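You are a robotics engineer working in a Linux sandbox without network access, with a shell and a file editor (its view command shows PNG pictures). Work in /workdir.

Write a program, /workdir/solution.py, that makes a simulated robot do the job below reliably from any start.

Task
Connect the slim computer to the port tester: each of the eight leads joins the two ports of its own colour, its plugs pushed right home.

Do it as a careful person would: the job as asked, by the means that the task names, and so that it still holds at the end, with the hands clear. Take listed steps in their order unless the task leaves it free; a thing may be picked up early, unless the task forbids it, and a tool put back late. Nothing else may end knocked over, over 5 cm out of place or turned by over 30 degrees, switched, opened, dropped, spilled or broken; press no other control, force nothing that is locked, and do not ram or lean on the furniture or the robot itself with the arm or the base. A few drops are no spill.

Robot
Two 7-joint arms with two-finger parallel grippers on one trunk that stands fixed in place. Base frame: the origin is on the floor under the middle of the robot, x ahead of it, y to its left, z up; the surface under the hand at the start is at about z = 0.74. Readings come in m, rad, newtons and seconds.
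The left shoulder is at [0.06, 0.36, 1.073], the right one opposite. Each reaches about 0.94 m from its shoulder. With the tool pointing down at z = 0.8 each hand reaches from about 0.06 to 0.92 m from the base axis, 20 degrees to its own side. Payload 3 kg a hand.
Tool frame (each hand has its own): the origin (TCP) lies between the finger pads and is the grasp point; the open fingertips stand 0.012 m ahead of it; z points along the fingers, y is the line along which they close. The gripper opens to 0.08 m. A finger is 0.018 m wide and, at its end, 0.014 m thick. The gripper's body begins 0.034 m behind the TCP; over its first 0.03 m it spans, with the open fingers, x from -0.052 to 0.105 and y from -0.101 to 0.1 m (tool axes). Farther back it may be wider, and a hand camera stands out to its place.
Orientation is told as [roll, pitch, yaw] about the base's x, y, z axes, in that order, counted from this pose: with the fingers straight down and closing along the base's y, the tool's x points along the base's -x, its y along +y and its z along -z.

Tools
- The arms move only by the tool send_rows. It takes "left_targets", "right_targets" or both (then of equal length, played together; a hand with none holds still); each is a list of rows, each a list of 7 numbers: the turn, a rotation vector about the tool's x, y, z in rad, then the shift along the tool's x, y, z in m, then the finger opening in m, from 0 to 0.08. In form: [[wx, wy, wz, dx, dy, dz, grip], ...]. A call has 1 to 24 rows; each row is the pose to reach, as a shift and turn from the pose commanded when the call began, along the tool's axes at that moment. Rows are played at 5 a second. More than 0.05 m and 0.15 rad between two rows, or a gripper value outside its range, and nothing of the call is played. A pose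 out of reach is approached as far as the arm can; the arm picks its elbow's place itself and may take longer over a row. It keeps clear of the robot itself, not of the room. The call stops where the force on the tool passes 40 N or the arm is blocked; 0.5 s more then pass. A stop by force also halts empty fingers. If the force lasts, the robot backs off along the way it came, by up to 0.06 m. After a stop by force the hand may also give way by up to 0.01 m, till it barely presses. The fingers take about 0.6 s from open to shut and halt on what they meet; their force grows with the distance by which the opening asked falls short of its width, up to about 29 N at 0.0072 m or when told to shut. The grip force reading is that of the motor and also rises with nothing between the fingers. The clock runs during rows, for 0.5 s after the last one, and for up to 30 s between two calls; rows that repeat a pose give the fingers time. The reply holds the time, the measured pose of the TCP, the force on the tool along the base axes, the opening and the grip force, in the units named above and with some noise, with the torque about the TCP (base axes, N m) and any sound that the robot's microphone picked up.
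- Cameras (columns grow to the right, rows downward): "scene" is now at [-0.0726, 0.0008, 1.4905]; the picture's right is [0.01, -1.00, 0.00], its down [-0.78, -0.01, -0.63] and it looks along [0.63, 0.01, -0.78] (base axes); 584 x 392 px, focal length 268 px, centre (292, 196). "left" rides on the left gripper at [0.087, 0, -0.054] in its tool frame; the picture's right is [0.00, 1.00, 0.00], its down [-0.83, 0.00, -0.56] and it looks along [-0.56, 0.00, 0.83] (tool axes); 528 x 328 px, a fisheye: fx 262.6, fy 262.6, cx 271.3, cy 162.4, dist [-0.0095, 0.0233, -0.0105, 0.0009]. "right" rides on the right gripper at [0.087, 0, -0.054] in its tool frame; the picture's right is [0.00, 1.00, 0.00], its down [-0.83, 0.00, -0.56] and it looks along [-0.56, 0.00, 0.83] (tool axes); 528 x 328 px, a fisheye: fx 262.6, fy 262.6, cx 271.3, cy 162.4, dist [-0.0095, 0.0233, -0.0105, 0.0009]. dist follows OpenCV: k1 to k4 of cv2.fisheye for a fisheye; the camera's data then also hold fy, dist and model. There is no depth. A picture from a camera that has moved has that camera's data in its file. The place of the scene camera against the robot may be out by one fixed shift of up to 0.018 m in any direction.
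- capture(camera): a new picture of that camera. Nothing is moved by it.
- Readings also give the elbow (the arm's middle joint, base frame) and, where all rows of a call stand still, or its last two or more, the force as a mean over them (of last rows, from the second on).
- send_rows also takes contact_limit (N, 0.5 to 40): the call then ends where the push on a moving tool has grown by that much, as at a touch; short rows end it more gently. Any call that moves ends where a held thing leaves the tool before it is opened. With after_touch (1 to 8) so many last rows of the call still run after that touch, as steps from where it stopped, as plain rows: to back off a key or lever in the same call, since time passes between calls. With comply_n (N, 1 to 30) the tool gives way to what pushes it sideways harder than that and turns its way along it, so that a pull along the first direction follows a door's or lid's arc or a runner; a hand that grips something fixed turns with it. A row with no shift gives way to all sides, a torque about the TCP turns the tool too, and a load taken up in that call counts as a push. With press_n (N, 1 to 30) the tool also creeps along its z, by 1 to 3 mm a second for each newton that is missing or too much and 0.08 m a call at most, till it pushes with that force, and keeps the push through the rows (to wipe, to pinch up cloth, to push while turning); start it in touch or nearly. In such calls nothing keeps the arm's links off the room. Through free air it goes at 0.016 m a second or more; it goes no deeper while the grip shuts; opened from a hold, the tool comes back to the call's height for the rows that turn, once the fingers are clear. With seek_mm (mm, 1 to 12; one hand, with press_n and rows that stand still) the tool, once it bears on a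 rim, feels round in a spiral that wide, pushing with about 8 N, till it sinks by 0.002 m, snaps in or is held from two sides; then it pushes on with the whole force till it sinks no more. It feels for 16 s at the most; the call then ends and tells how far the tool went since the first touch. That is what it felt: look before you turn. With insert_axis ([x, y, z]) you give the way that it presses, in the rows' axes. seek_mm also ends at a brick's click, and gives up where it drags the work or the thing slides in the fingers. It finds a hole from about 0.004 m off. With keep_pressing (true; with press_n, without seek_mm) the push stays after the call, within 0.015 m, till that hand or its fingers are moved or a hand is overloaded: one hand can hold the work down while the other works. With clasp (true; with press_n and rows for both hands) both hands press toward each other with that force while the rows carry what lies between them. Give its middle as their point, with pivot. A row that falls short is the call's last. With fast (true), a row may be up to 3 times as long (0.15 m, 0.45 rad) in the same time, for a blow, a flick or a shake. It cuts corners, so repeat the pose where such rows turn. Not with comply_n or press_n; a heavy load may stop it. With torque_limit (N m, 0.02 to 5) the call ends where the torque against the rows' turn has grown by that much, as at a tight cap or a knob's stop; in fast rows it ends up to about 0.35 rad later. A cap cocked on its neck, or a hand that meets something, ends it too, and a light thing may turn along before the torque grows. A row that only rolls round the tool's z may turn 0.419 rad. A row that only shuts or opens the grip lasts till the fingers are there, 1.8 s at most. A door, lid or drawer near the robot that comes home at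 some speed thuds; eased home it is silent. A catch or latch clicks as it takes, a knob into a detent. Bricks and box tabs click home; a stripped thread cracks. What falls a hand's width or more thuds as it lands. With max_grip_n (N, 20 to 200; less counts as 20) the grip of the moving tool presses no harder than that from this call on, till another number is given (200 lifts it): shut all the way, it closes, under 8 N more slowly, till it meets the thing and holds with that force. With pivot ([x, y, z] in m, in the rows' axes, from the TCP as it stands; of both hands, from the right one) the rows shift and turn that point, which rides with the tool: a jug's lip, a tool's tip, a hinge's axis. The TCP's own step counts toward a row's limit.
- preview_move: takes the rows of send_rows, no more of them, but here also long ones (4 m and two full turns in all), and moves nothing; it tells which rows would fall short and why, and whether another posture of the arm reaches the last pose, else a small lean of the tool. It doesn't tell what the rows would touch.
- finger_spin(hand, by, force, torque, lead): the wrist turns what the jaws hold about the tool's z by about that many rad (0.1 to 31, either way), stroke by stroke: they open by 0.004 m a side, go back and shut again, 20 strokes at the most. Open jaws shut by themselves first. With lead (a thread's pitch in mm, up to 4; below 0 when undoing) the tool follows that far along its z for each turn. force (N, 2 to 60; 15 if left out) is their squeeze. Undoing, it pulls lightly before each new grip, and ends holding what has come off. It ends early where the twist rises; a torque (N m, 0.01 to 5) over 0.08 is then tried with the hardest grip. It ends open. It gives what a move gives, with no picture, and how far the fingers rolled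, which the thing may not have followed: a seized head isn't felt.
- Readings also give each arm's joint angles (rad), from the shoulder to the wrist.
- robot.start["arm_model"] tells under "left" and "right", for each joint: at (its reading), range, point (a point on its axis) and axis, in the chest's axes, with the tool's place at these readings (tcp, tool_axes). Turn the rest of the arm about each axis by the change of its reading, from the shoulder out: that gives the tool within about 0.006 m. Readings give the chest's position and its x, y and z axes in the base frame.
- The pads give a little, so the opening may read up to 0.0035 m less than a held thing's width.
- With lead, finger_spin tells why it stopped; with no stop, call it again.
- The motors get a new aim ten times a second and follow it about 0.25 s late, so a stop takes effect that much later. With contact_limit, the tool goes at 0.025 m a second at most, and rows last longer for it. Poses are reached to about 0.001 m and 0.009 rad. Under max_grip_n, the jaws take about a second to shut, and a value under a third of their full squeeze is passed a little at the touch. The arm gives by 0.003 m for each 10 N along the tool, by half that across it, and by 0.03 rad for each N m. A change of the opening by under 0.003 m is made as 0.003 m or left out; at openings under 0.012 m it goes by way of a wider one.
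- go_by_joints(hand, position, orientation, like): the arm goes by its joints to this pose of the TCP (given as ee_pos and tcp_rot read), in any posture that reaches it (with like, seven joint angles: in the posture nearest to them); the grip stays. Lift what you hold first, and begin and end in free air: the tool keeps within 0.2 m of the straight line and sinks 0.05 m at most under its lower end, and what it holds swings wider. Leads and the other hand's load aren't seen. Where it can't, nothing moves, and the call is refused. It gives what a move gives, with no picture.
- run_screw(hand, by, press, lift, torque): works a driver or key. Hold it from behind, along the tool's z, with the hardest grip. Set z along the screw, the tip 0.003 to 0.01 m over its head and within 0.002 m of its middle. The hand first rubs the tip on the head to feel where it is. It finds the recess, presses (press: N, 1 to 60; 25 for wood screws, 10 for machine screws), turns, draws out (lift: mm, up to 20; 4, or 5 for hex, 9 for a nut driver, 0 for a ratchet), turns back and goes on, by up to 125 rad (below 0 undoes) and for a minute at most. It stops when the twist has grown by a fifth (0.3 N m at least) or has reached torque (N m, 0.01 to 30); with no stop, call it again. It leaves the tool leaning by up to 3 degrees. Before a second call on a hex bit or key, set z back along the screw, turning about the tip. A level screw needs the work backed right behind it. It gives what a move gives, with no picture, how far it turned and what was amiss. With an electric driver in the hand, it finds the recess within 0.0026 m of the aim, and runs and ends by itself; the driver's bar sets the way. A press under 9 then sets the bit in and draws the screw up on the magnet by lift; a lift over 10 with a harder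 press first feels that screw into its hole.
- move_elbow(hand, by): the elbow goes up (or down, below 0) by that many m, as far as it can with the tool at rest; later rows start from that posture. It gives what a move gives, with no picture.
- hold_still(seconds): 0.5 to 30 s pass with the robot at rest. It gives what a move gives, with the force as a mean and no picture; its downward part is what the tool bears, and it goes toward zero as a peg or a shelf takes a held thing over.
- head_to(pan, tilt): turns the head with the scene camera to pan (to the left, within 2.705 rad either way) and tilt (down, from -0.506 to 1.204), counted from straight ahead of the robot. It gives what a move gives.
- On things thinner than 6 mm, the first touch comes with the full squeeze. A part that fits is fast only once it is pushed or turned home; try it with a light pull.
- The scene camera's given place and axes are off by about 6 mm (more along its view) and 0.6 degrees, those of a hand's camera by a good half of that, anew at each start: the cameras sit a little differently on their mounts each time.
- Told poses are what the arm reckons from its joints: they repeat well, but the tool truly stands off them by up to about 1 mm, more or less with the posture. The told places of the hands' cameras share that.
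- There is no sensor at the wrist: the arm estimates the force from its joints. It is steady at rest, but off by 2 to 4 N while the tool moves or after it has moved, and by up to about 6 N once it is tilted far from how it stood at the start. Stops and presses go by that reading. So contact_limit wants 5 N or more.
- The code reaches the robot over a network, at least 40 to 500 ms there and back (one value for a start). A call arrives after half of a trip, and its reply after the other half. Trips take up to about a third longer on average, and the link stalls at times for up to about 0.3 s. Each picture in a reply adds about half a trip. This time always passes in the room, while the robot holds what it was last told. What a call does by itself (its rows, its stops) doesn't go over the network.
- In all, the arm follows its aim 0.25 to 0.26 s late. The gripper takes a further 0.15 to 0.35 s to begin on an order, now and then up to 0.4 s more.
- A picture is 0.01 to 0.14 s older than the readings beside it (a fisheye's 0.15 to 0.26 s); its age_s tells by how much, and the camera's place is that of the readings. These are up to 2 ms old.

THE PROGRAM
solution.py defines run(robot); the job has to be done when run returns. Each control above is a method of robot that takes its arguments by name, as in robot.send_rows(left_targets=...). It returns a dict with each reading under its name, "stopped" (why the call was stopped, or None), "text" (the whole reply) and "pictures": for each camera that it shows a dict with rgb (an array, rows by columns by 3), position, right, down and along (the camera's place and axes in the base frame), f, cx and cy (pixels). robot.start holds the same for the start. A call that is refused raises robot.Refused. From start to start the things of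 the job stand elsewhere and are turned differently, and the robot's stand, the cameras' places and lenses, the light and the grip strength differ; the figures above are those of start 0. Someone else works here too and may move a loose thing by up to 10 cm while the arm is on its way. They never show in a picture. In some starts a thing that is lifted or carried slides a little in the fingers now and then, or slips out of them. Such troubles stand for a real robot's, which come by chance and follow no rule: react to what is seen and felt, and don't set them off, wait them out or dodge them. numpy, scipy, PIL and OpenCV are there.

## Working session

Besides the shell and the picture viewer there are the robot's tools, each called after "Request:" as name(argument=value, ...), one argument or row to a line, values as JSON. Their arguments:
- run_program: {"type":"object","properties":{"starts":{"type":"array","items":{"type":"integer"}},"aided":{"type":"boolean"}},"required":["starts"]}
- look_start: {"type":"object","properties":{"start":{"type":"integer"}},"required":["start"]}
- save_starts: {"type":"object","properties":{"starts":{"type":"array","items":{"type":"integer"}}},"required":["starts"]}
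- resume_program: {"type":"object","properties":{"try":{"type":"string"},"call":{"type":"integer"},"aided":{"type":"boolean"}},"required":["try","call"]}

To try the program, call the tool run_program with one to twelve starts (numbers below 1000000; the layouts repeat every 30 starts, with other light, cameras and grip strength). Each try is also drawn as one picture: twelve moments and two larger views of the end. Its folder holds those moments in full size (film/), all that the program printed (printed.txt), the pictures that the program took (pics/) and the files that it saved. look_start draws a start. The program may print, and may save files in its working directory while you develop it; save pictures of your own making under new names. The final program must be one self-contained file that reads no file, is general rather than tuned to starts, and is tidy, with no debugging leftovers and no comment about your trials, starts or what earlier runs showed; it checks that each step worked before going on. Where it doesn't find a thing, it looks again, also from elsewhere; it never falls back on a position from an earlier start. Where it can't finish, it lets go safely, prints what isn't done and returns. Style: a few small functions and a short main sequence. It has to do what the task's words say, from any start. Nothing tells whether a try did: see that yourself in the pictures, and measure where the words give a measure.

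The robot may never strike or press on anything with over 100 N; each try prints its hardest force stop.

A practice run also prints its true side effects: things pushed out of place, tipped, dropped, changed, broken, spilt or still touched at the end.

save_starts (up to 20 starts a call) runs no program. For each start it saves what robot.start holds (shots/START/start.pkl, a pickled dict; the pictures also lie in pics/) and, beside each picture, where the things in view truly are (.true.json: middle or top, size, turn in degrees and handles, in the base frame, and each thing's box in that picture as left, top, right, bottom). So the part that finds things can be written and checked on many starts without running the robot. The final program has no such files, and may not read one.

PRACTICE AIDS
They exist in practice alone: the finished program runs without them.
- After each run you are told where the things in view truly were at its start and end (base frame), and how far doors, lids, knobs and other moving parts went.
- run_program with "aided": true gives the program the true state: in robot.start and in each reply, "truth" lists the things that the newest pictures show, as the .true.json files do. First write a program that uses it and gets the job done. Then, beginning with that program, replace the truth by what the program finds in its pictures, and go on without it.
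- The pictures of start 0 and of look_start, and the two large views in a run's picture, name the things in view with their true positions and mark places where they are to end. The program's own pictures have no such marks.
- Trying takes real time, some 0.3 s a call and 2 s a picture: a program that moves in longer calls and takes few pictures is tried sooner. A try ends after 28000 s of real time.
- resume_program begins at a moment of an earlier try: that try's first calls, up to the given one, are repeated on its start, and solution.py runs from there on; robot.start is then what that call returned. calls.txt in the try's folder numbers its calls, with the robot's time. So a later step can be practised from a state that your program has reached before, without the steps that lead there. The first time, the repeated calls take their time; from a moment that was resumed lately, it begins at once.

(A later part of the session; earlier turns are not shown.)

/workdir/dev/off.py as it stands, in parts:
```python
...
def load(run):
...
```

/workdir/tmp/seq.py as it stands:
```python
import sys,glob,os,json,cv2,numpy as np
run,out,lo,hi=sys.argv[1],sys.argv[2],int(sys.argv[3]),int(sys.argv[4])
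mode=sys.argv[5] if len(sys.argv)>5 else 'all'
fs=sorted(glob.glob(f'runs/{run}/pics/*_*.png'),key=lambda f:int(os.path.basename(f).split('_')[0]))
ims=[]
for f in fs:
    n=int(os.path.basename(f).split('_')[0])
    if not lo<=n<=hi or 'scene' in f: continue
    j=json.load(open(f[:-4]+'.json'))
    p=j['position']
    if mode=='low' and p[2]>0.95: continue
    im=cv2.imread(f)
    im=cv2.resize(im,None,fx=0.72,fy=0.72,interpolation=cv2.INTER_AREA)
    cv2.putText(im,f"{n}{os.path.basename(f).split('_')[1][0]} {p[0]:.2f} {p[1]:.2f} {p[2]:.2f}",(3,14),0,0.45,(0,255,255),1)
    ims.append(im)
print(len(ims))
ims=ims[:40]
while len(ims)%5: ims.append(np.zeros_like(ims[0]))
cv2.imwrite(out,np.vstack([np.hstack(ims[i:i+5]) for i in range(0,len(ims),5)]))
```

View /workdir/tmp/a.png

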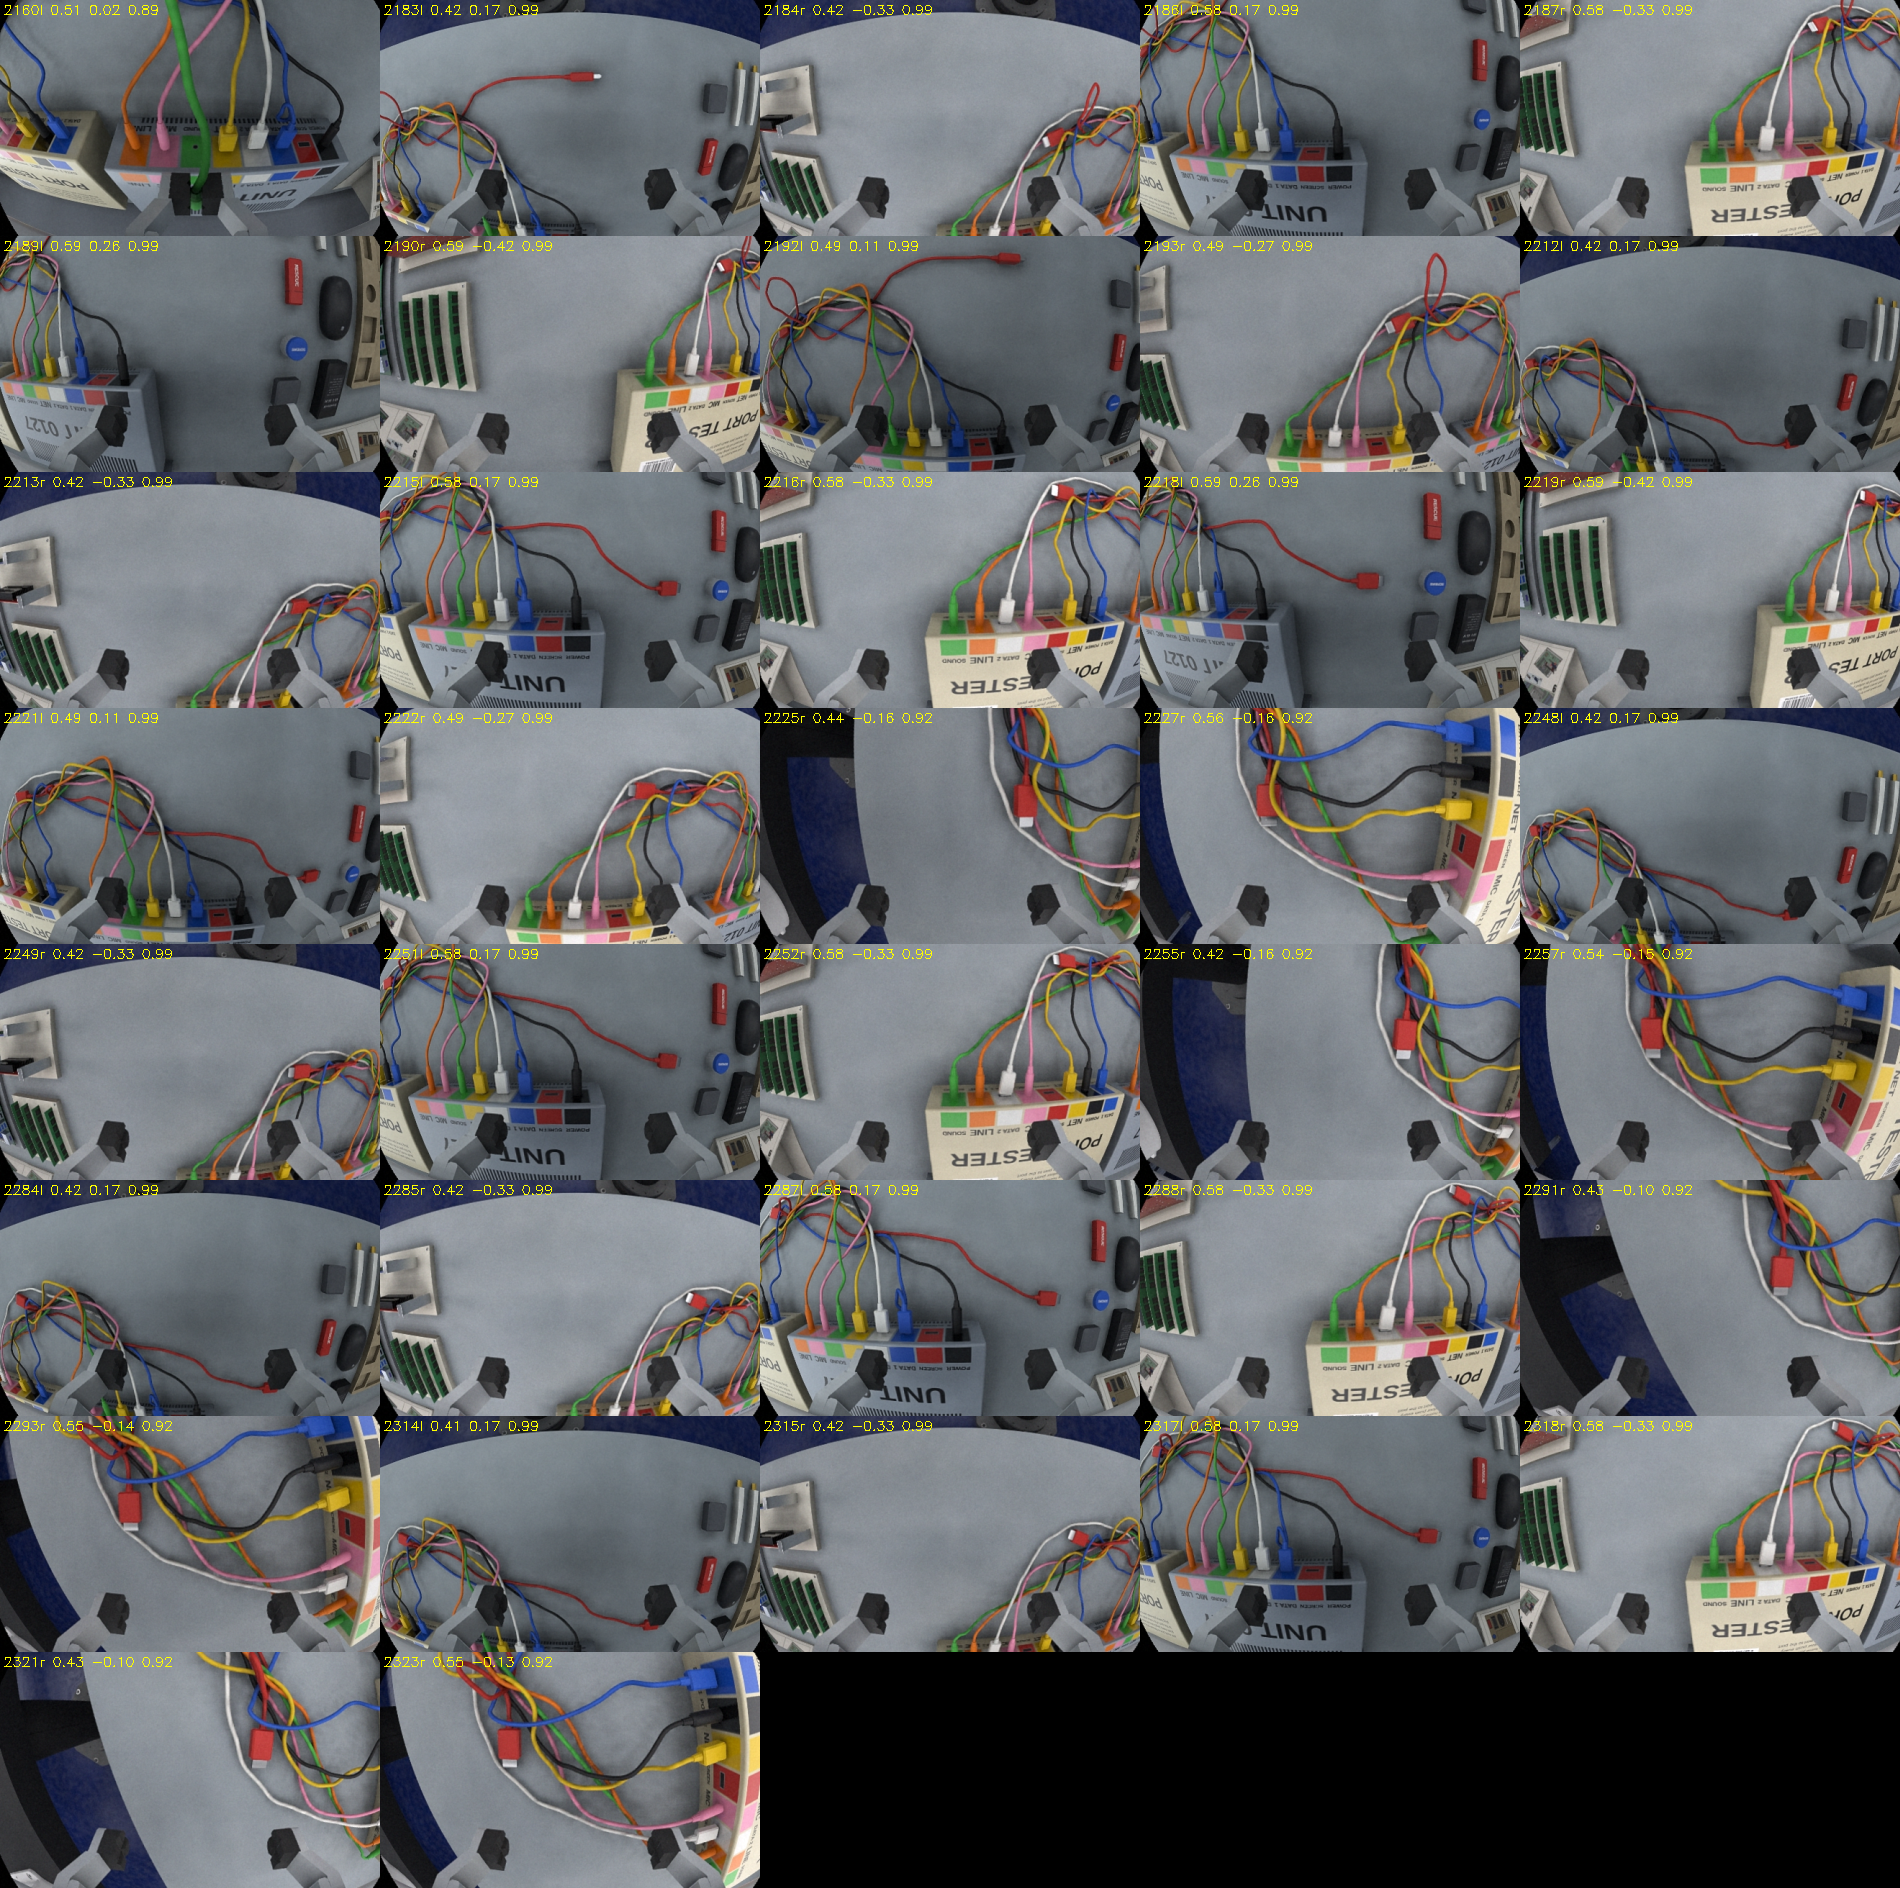

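```bash
cd /workdir; cat > tmp/seq2.py <<'E'
import sys,glob,os,json,cv2,numpy as np
sys.path.insert(0,'/workdir')
run,out,lo,hi=sys.argv[1],sys.argv[2],int(sys.argv[3]),int(sys.argv[4])
fs=sorted(glob.glob(f'runs/{run}/pics/*_*.png'),key=lambda f:int(os.path.basename(f).split('_')[0]))
items=[]
for f in fs:
    if 'scene' in f: continue
    j=json.load(open(f[:-4]+'.json'))
    items.append((int(os.path.basename(f).split('_')[0]),f,j))
def proj(j,P):
    d=P-np.array(j['position'])
    x,y,z=d@np.array(j['right']),d@np.array(j['down']),d@np.array(j['along'])
    r=np.hypot(x,y); t=np.arctan2(r,z); k=j['dist']
    td=t*(1+k[0]*t**2+k[1]*t**4+k[2]*t**6+k[3]*t**8)
    return (j['f']*td*x/r+j['cx']).astype('f4'),(j.get('fy',j['f'])*td*y/r+j['cy']).astype('f4')
xs=np.arange(0.74,0.34,-0.0016); ys=np.arange(0.36,-0.52,-0.0016)
X,Y=np.meshgrid(xs,ys,indexing='ij'); P=np.stack([X,Y,0*X+0.745],-1)
ims=[]
for a,b in zip(items,items[1:]):
    pa,pb=a[2]['position'],b[2]['position']
    if not lo<=a[0]<=hi: continue
    if abs(pa[0]-0.418)<0.012 and abs(pa[1]-0.17)<0.02 and pa[2]>0.97 and pb[1]<0:
        A=cv2.remap(cv2.imread(a[1]),*proj(a[2],P),1); B=cv2.remap(cv2.imread(b[1]),*proj(b[2],P),1)
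        im=np.where((Y>-0.08)[...,None],A,B).copy()
        cv2.putText(im,str(a[0]),(3,14),0,0.5,(0,255,255),1)
        ims.append(im)
print(len(ims))
ims=ims[:28]
while len(ims)%4: ims.append(np.zeros_like(ims[0]))
cv2.imwrite(out,np.vstack([np.hstack(ims[i:i+4]) for i in range(0,len(ims),4)]))
E
python3 tmp/seq2.py 058_start381 tmp/a.png 0 1200;python3 tmp/seq2.py 058_start381 tmp/b.png 1200 2400
```

```text
28
33
```

View /workdir/tmp/a.png

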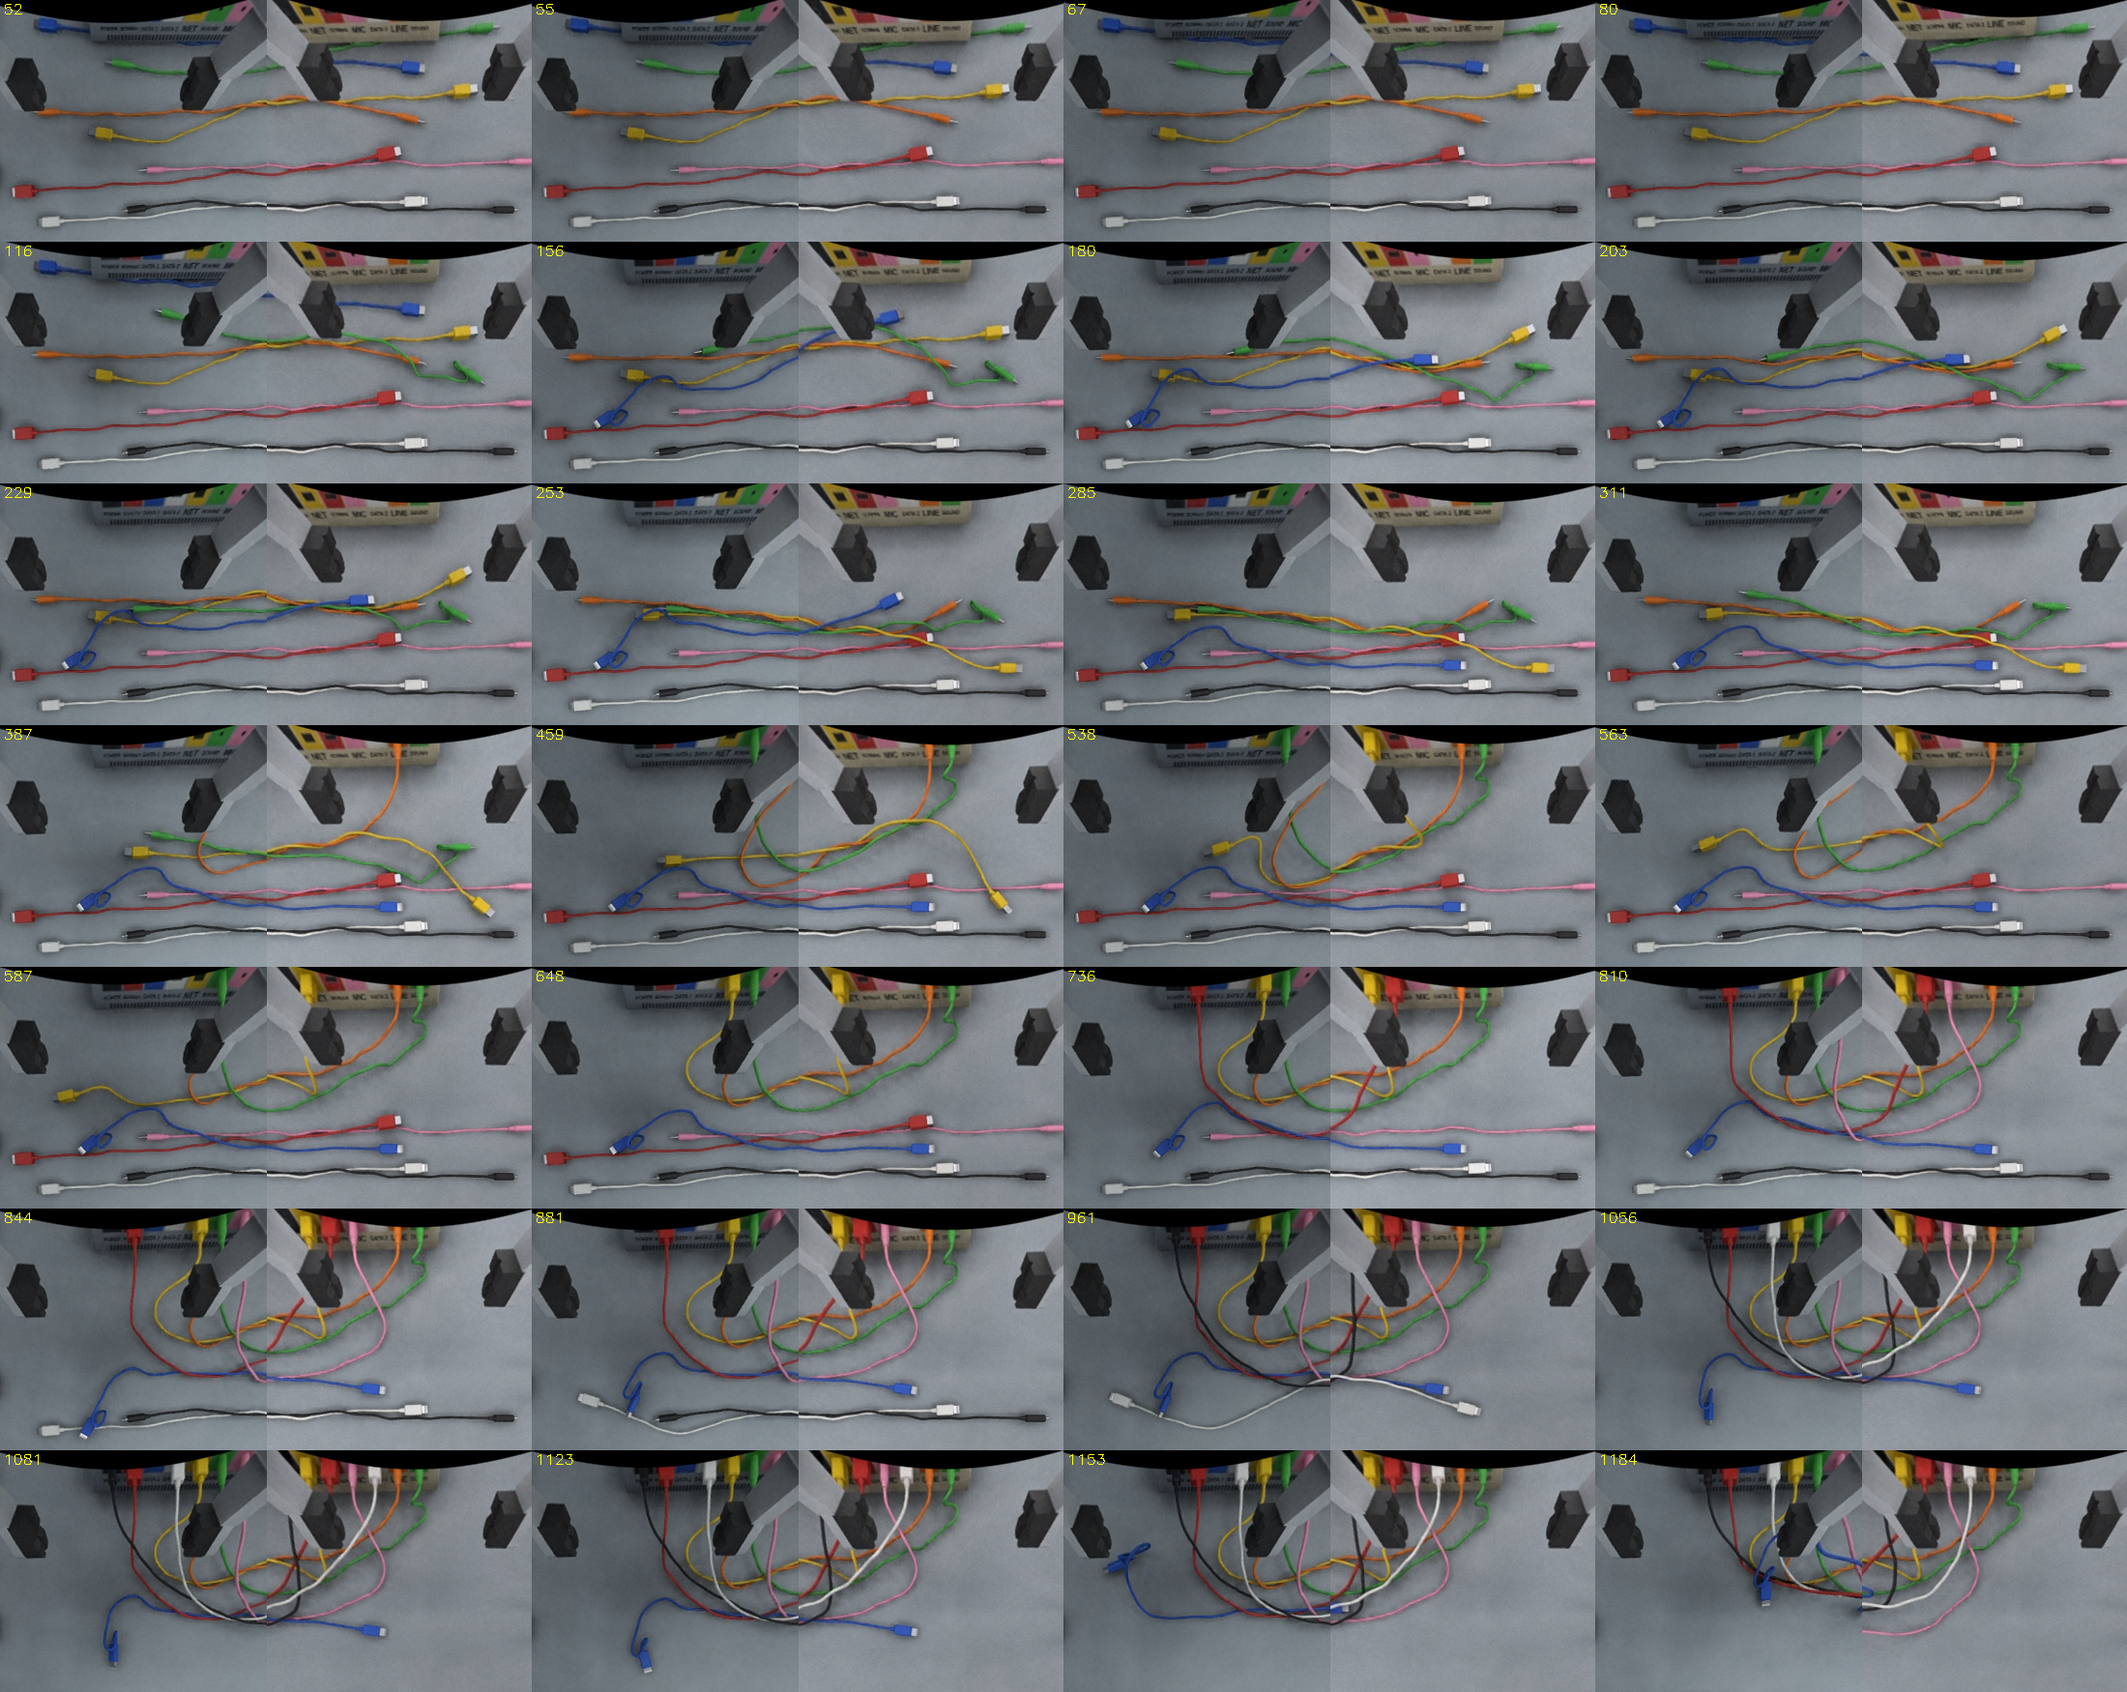

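View /workdir/tmp/b.png

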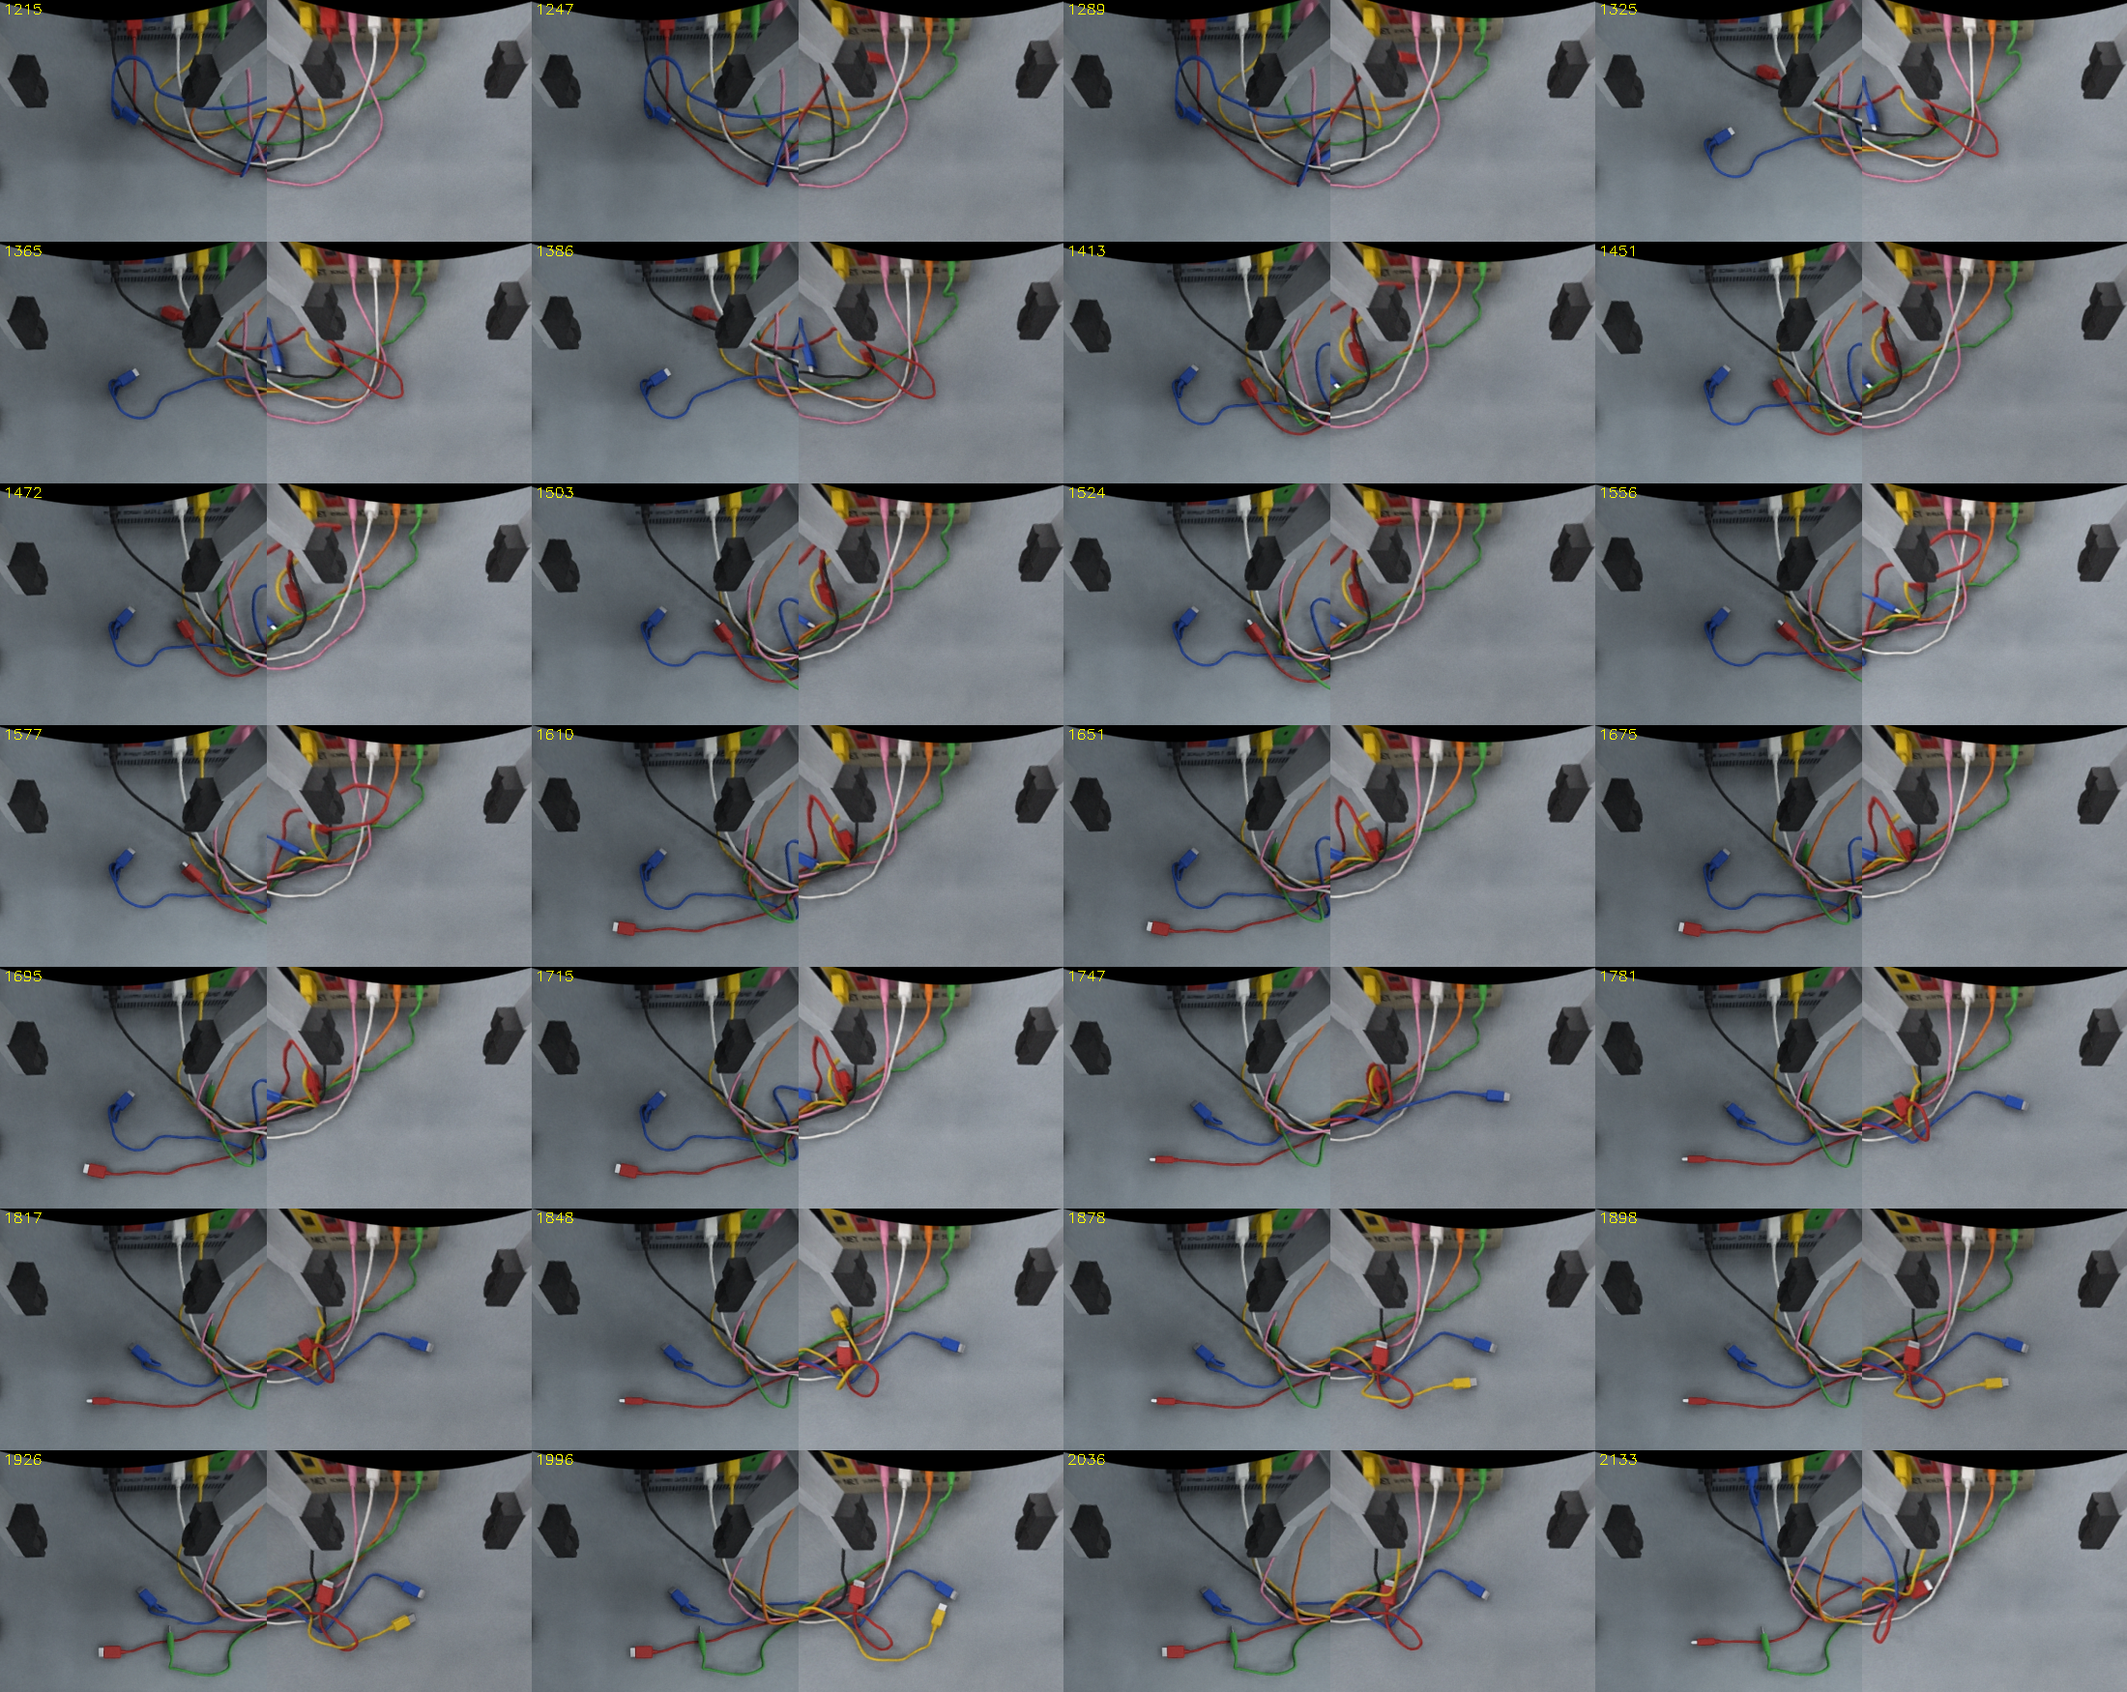

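```bash
cd /workdir; python3 tmp/seq.py 058_start381 tmp/c.png 1040 1130; python3 tmp/seq.py 058_start381 tmp/d.png 800 885
```

```text
26
16
```

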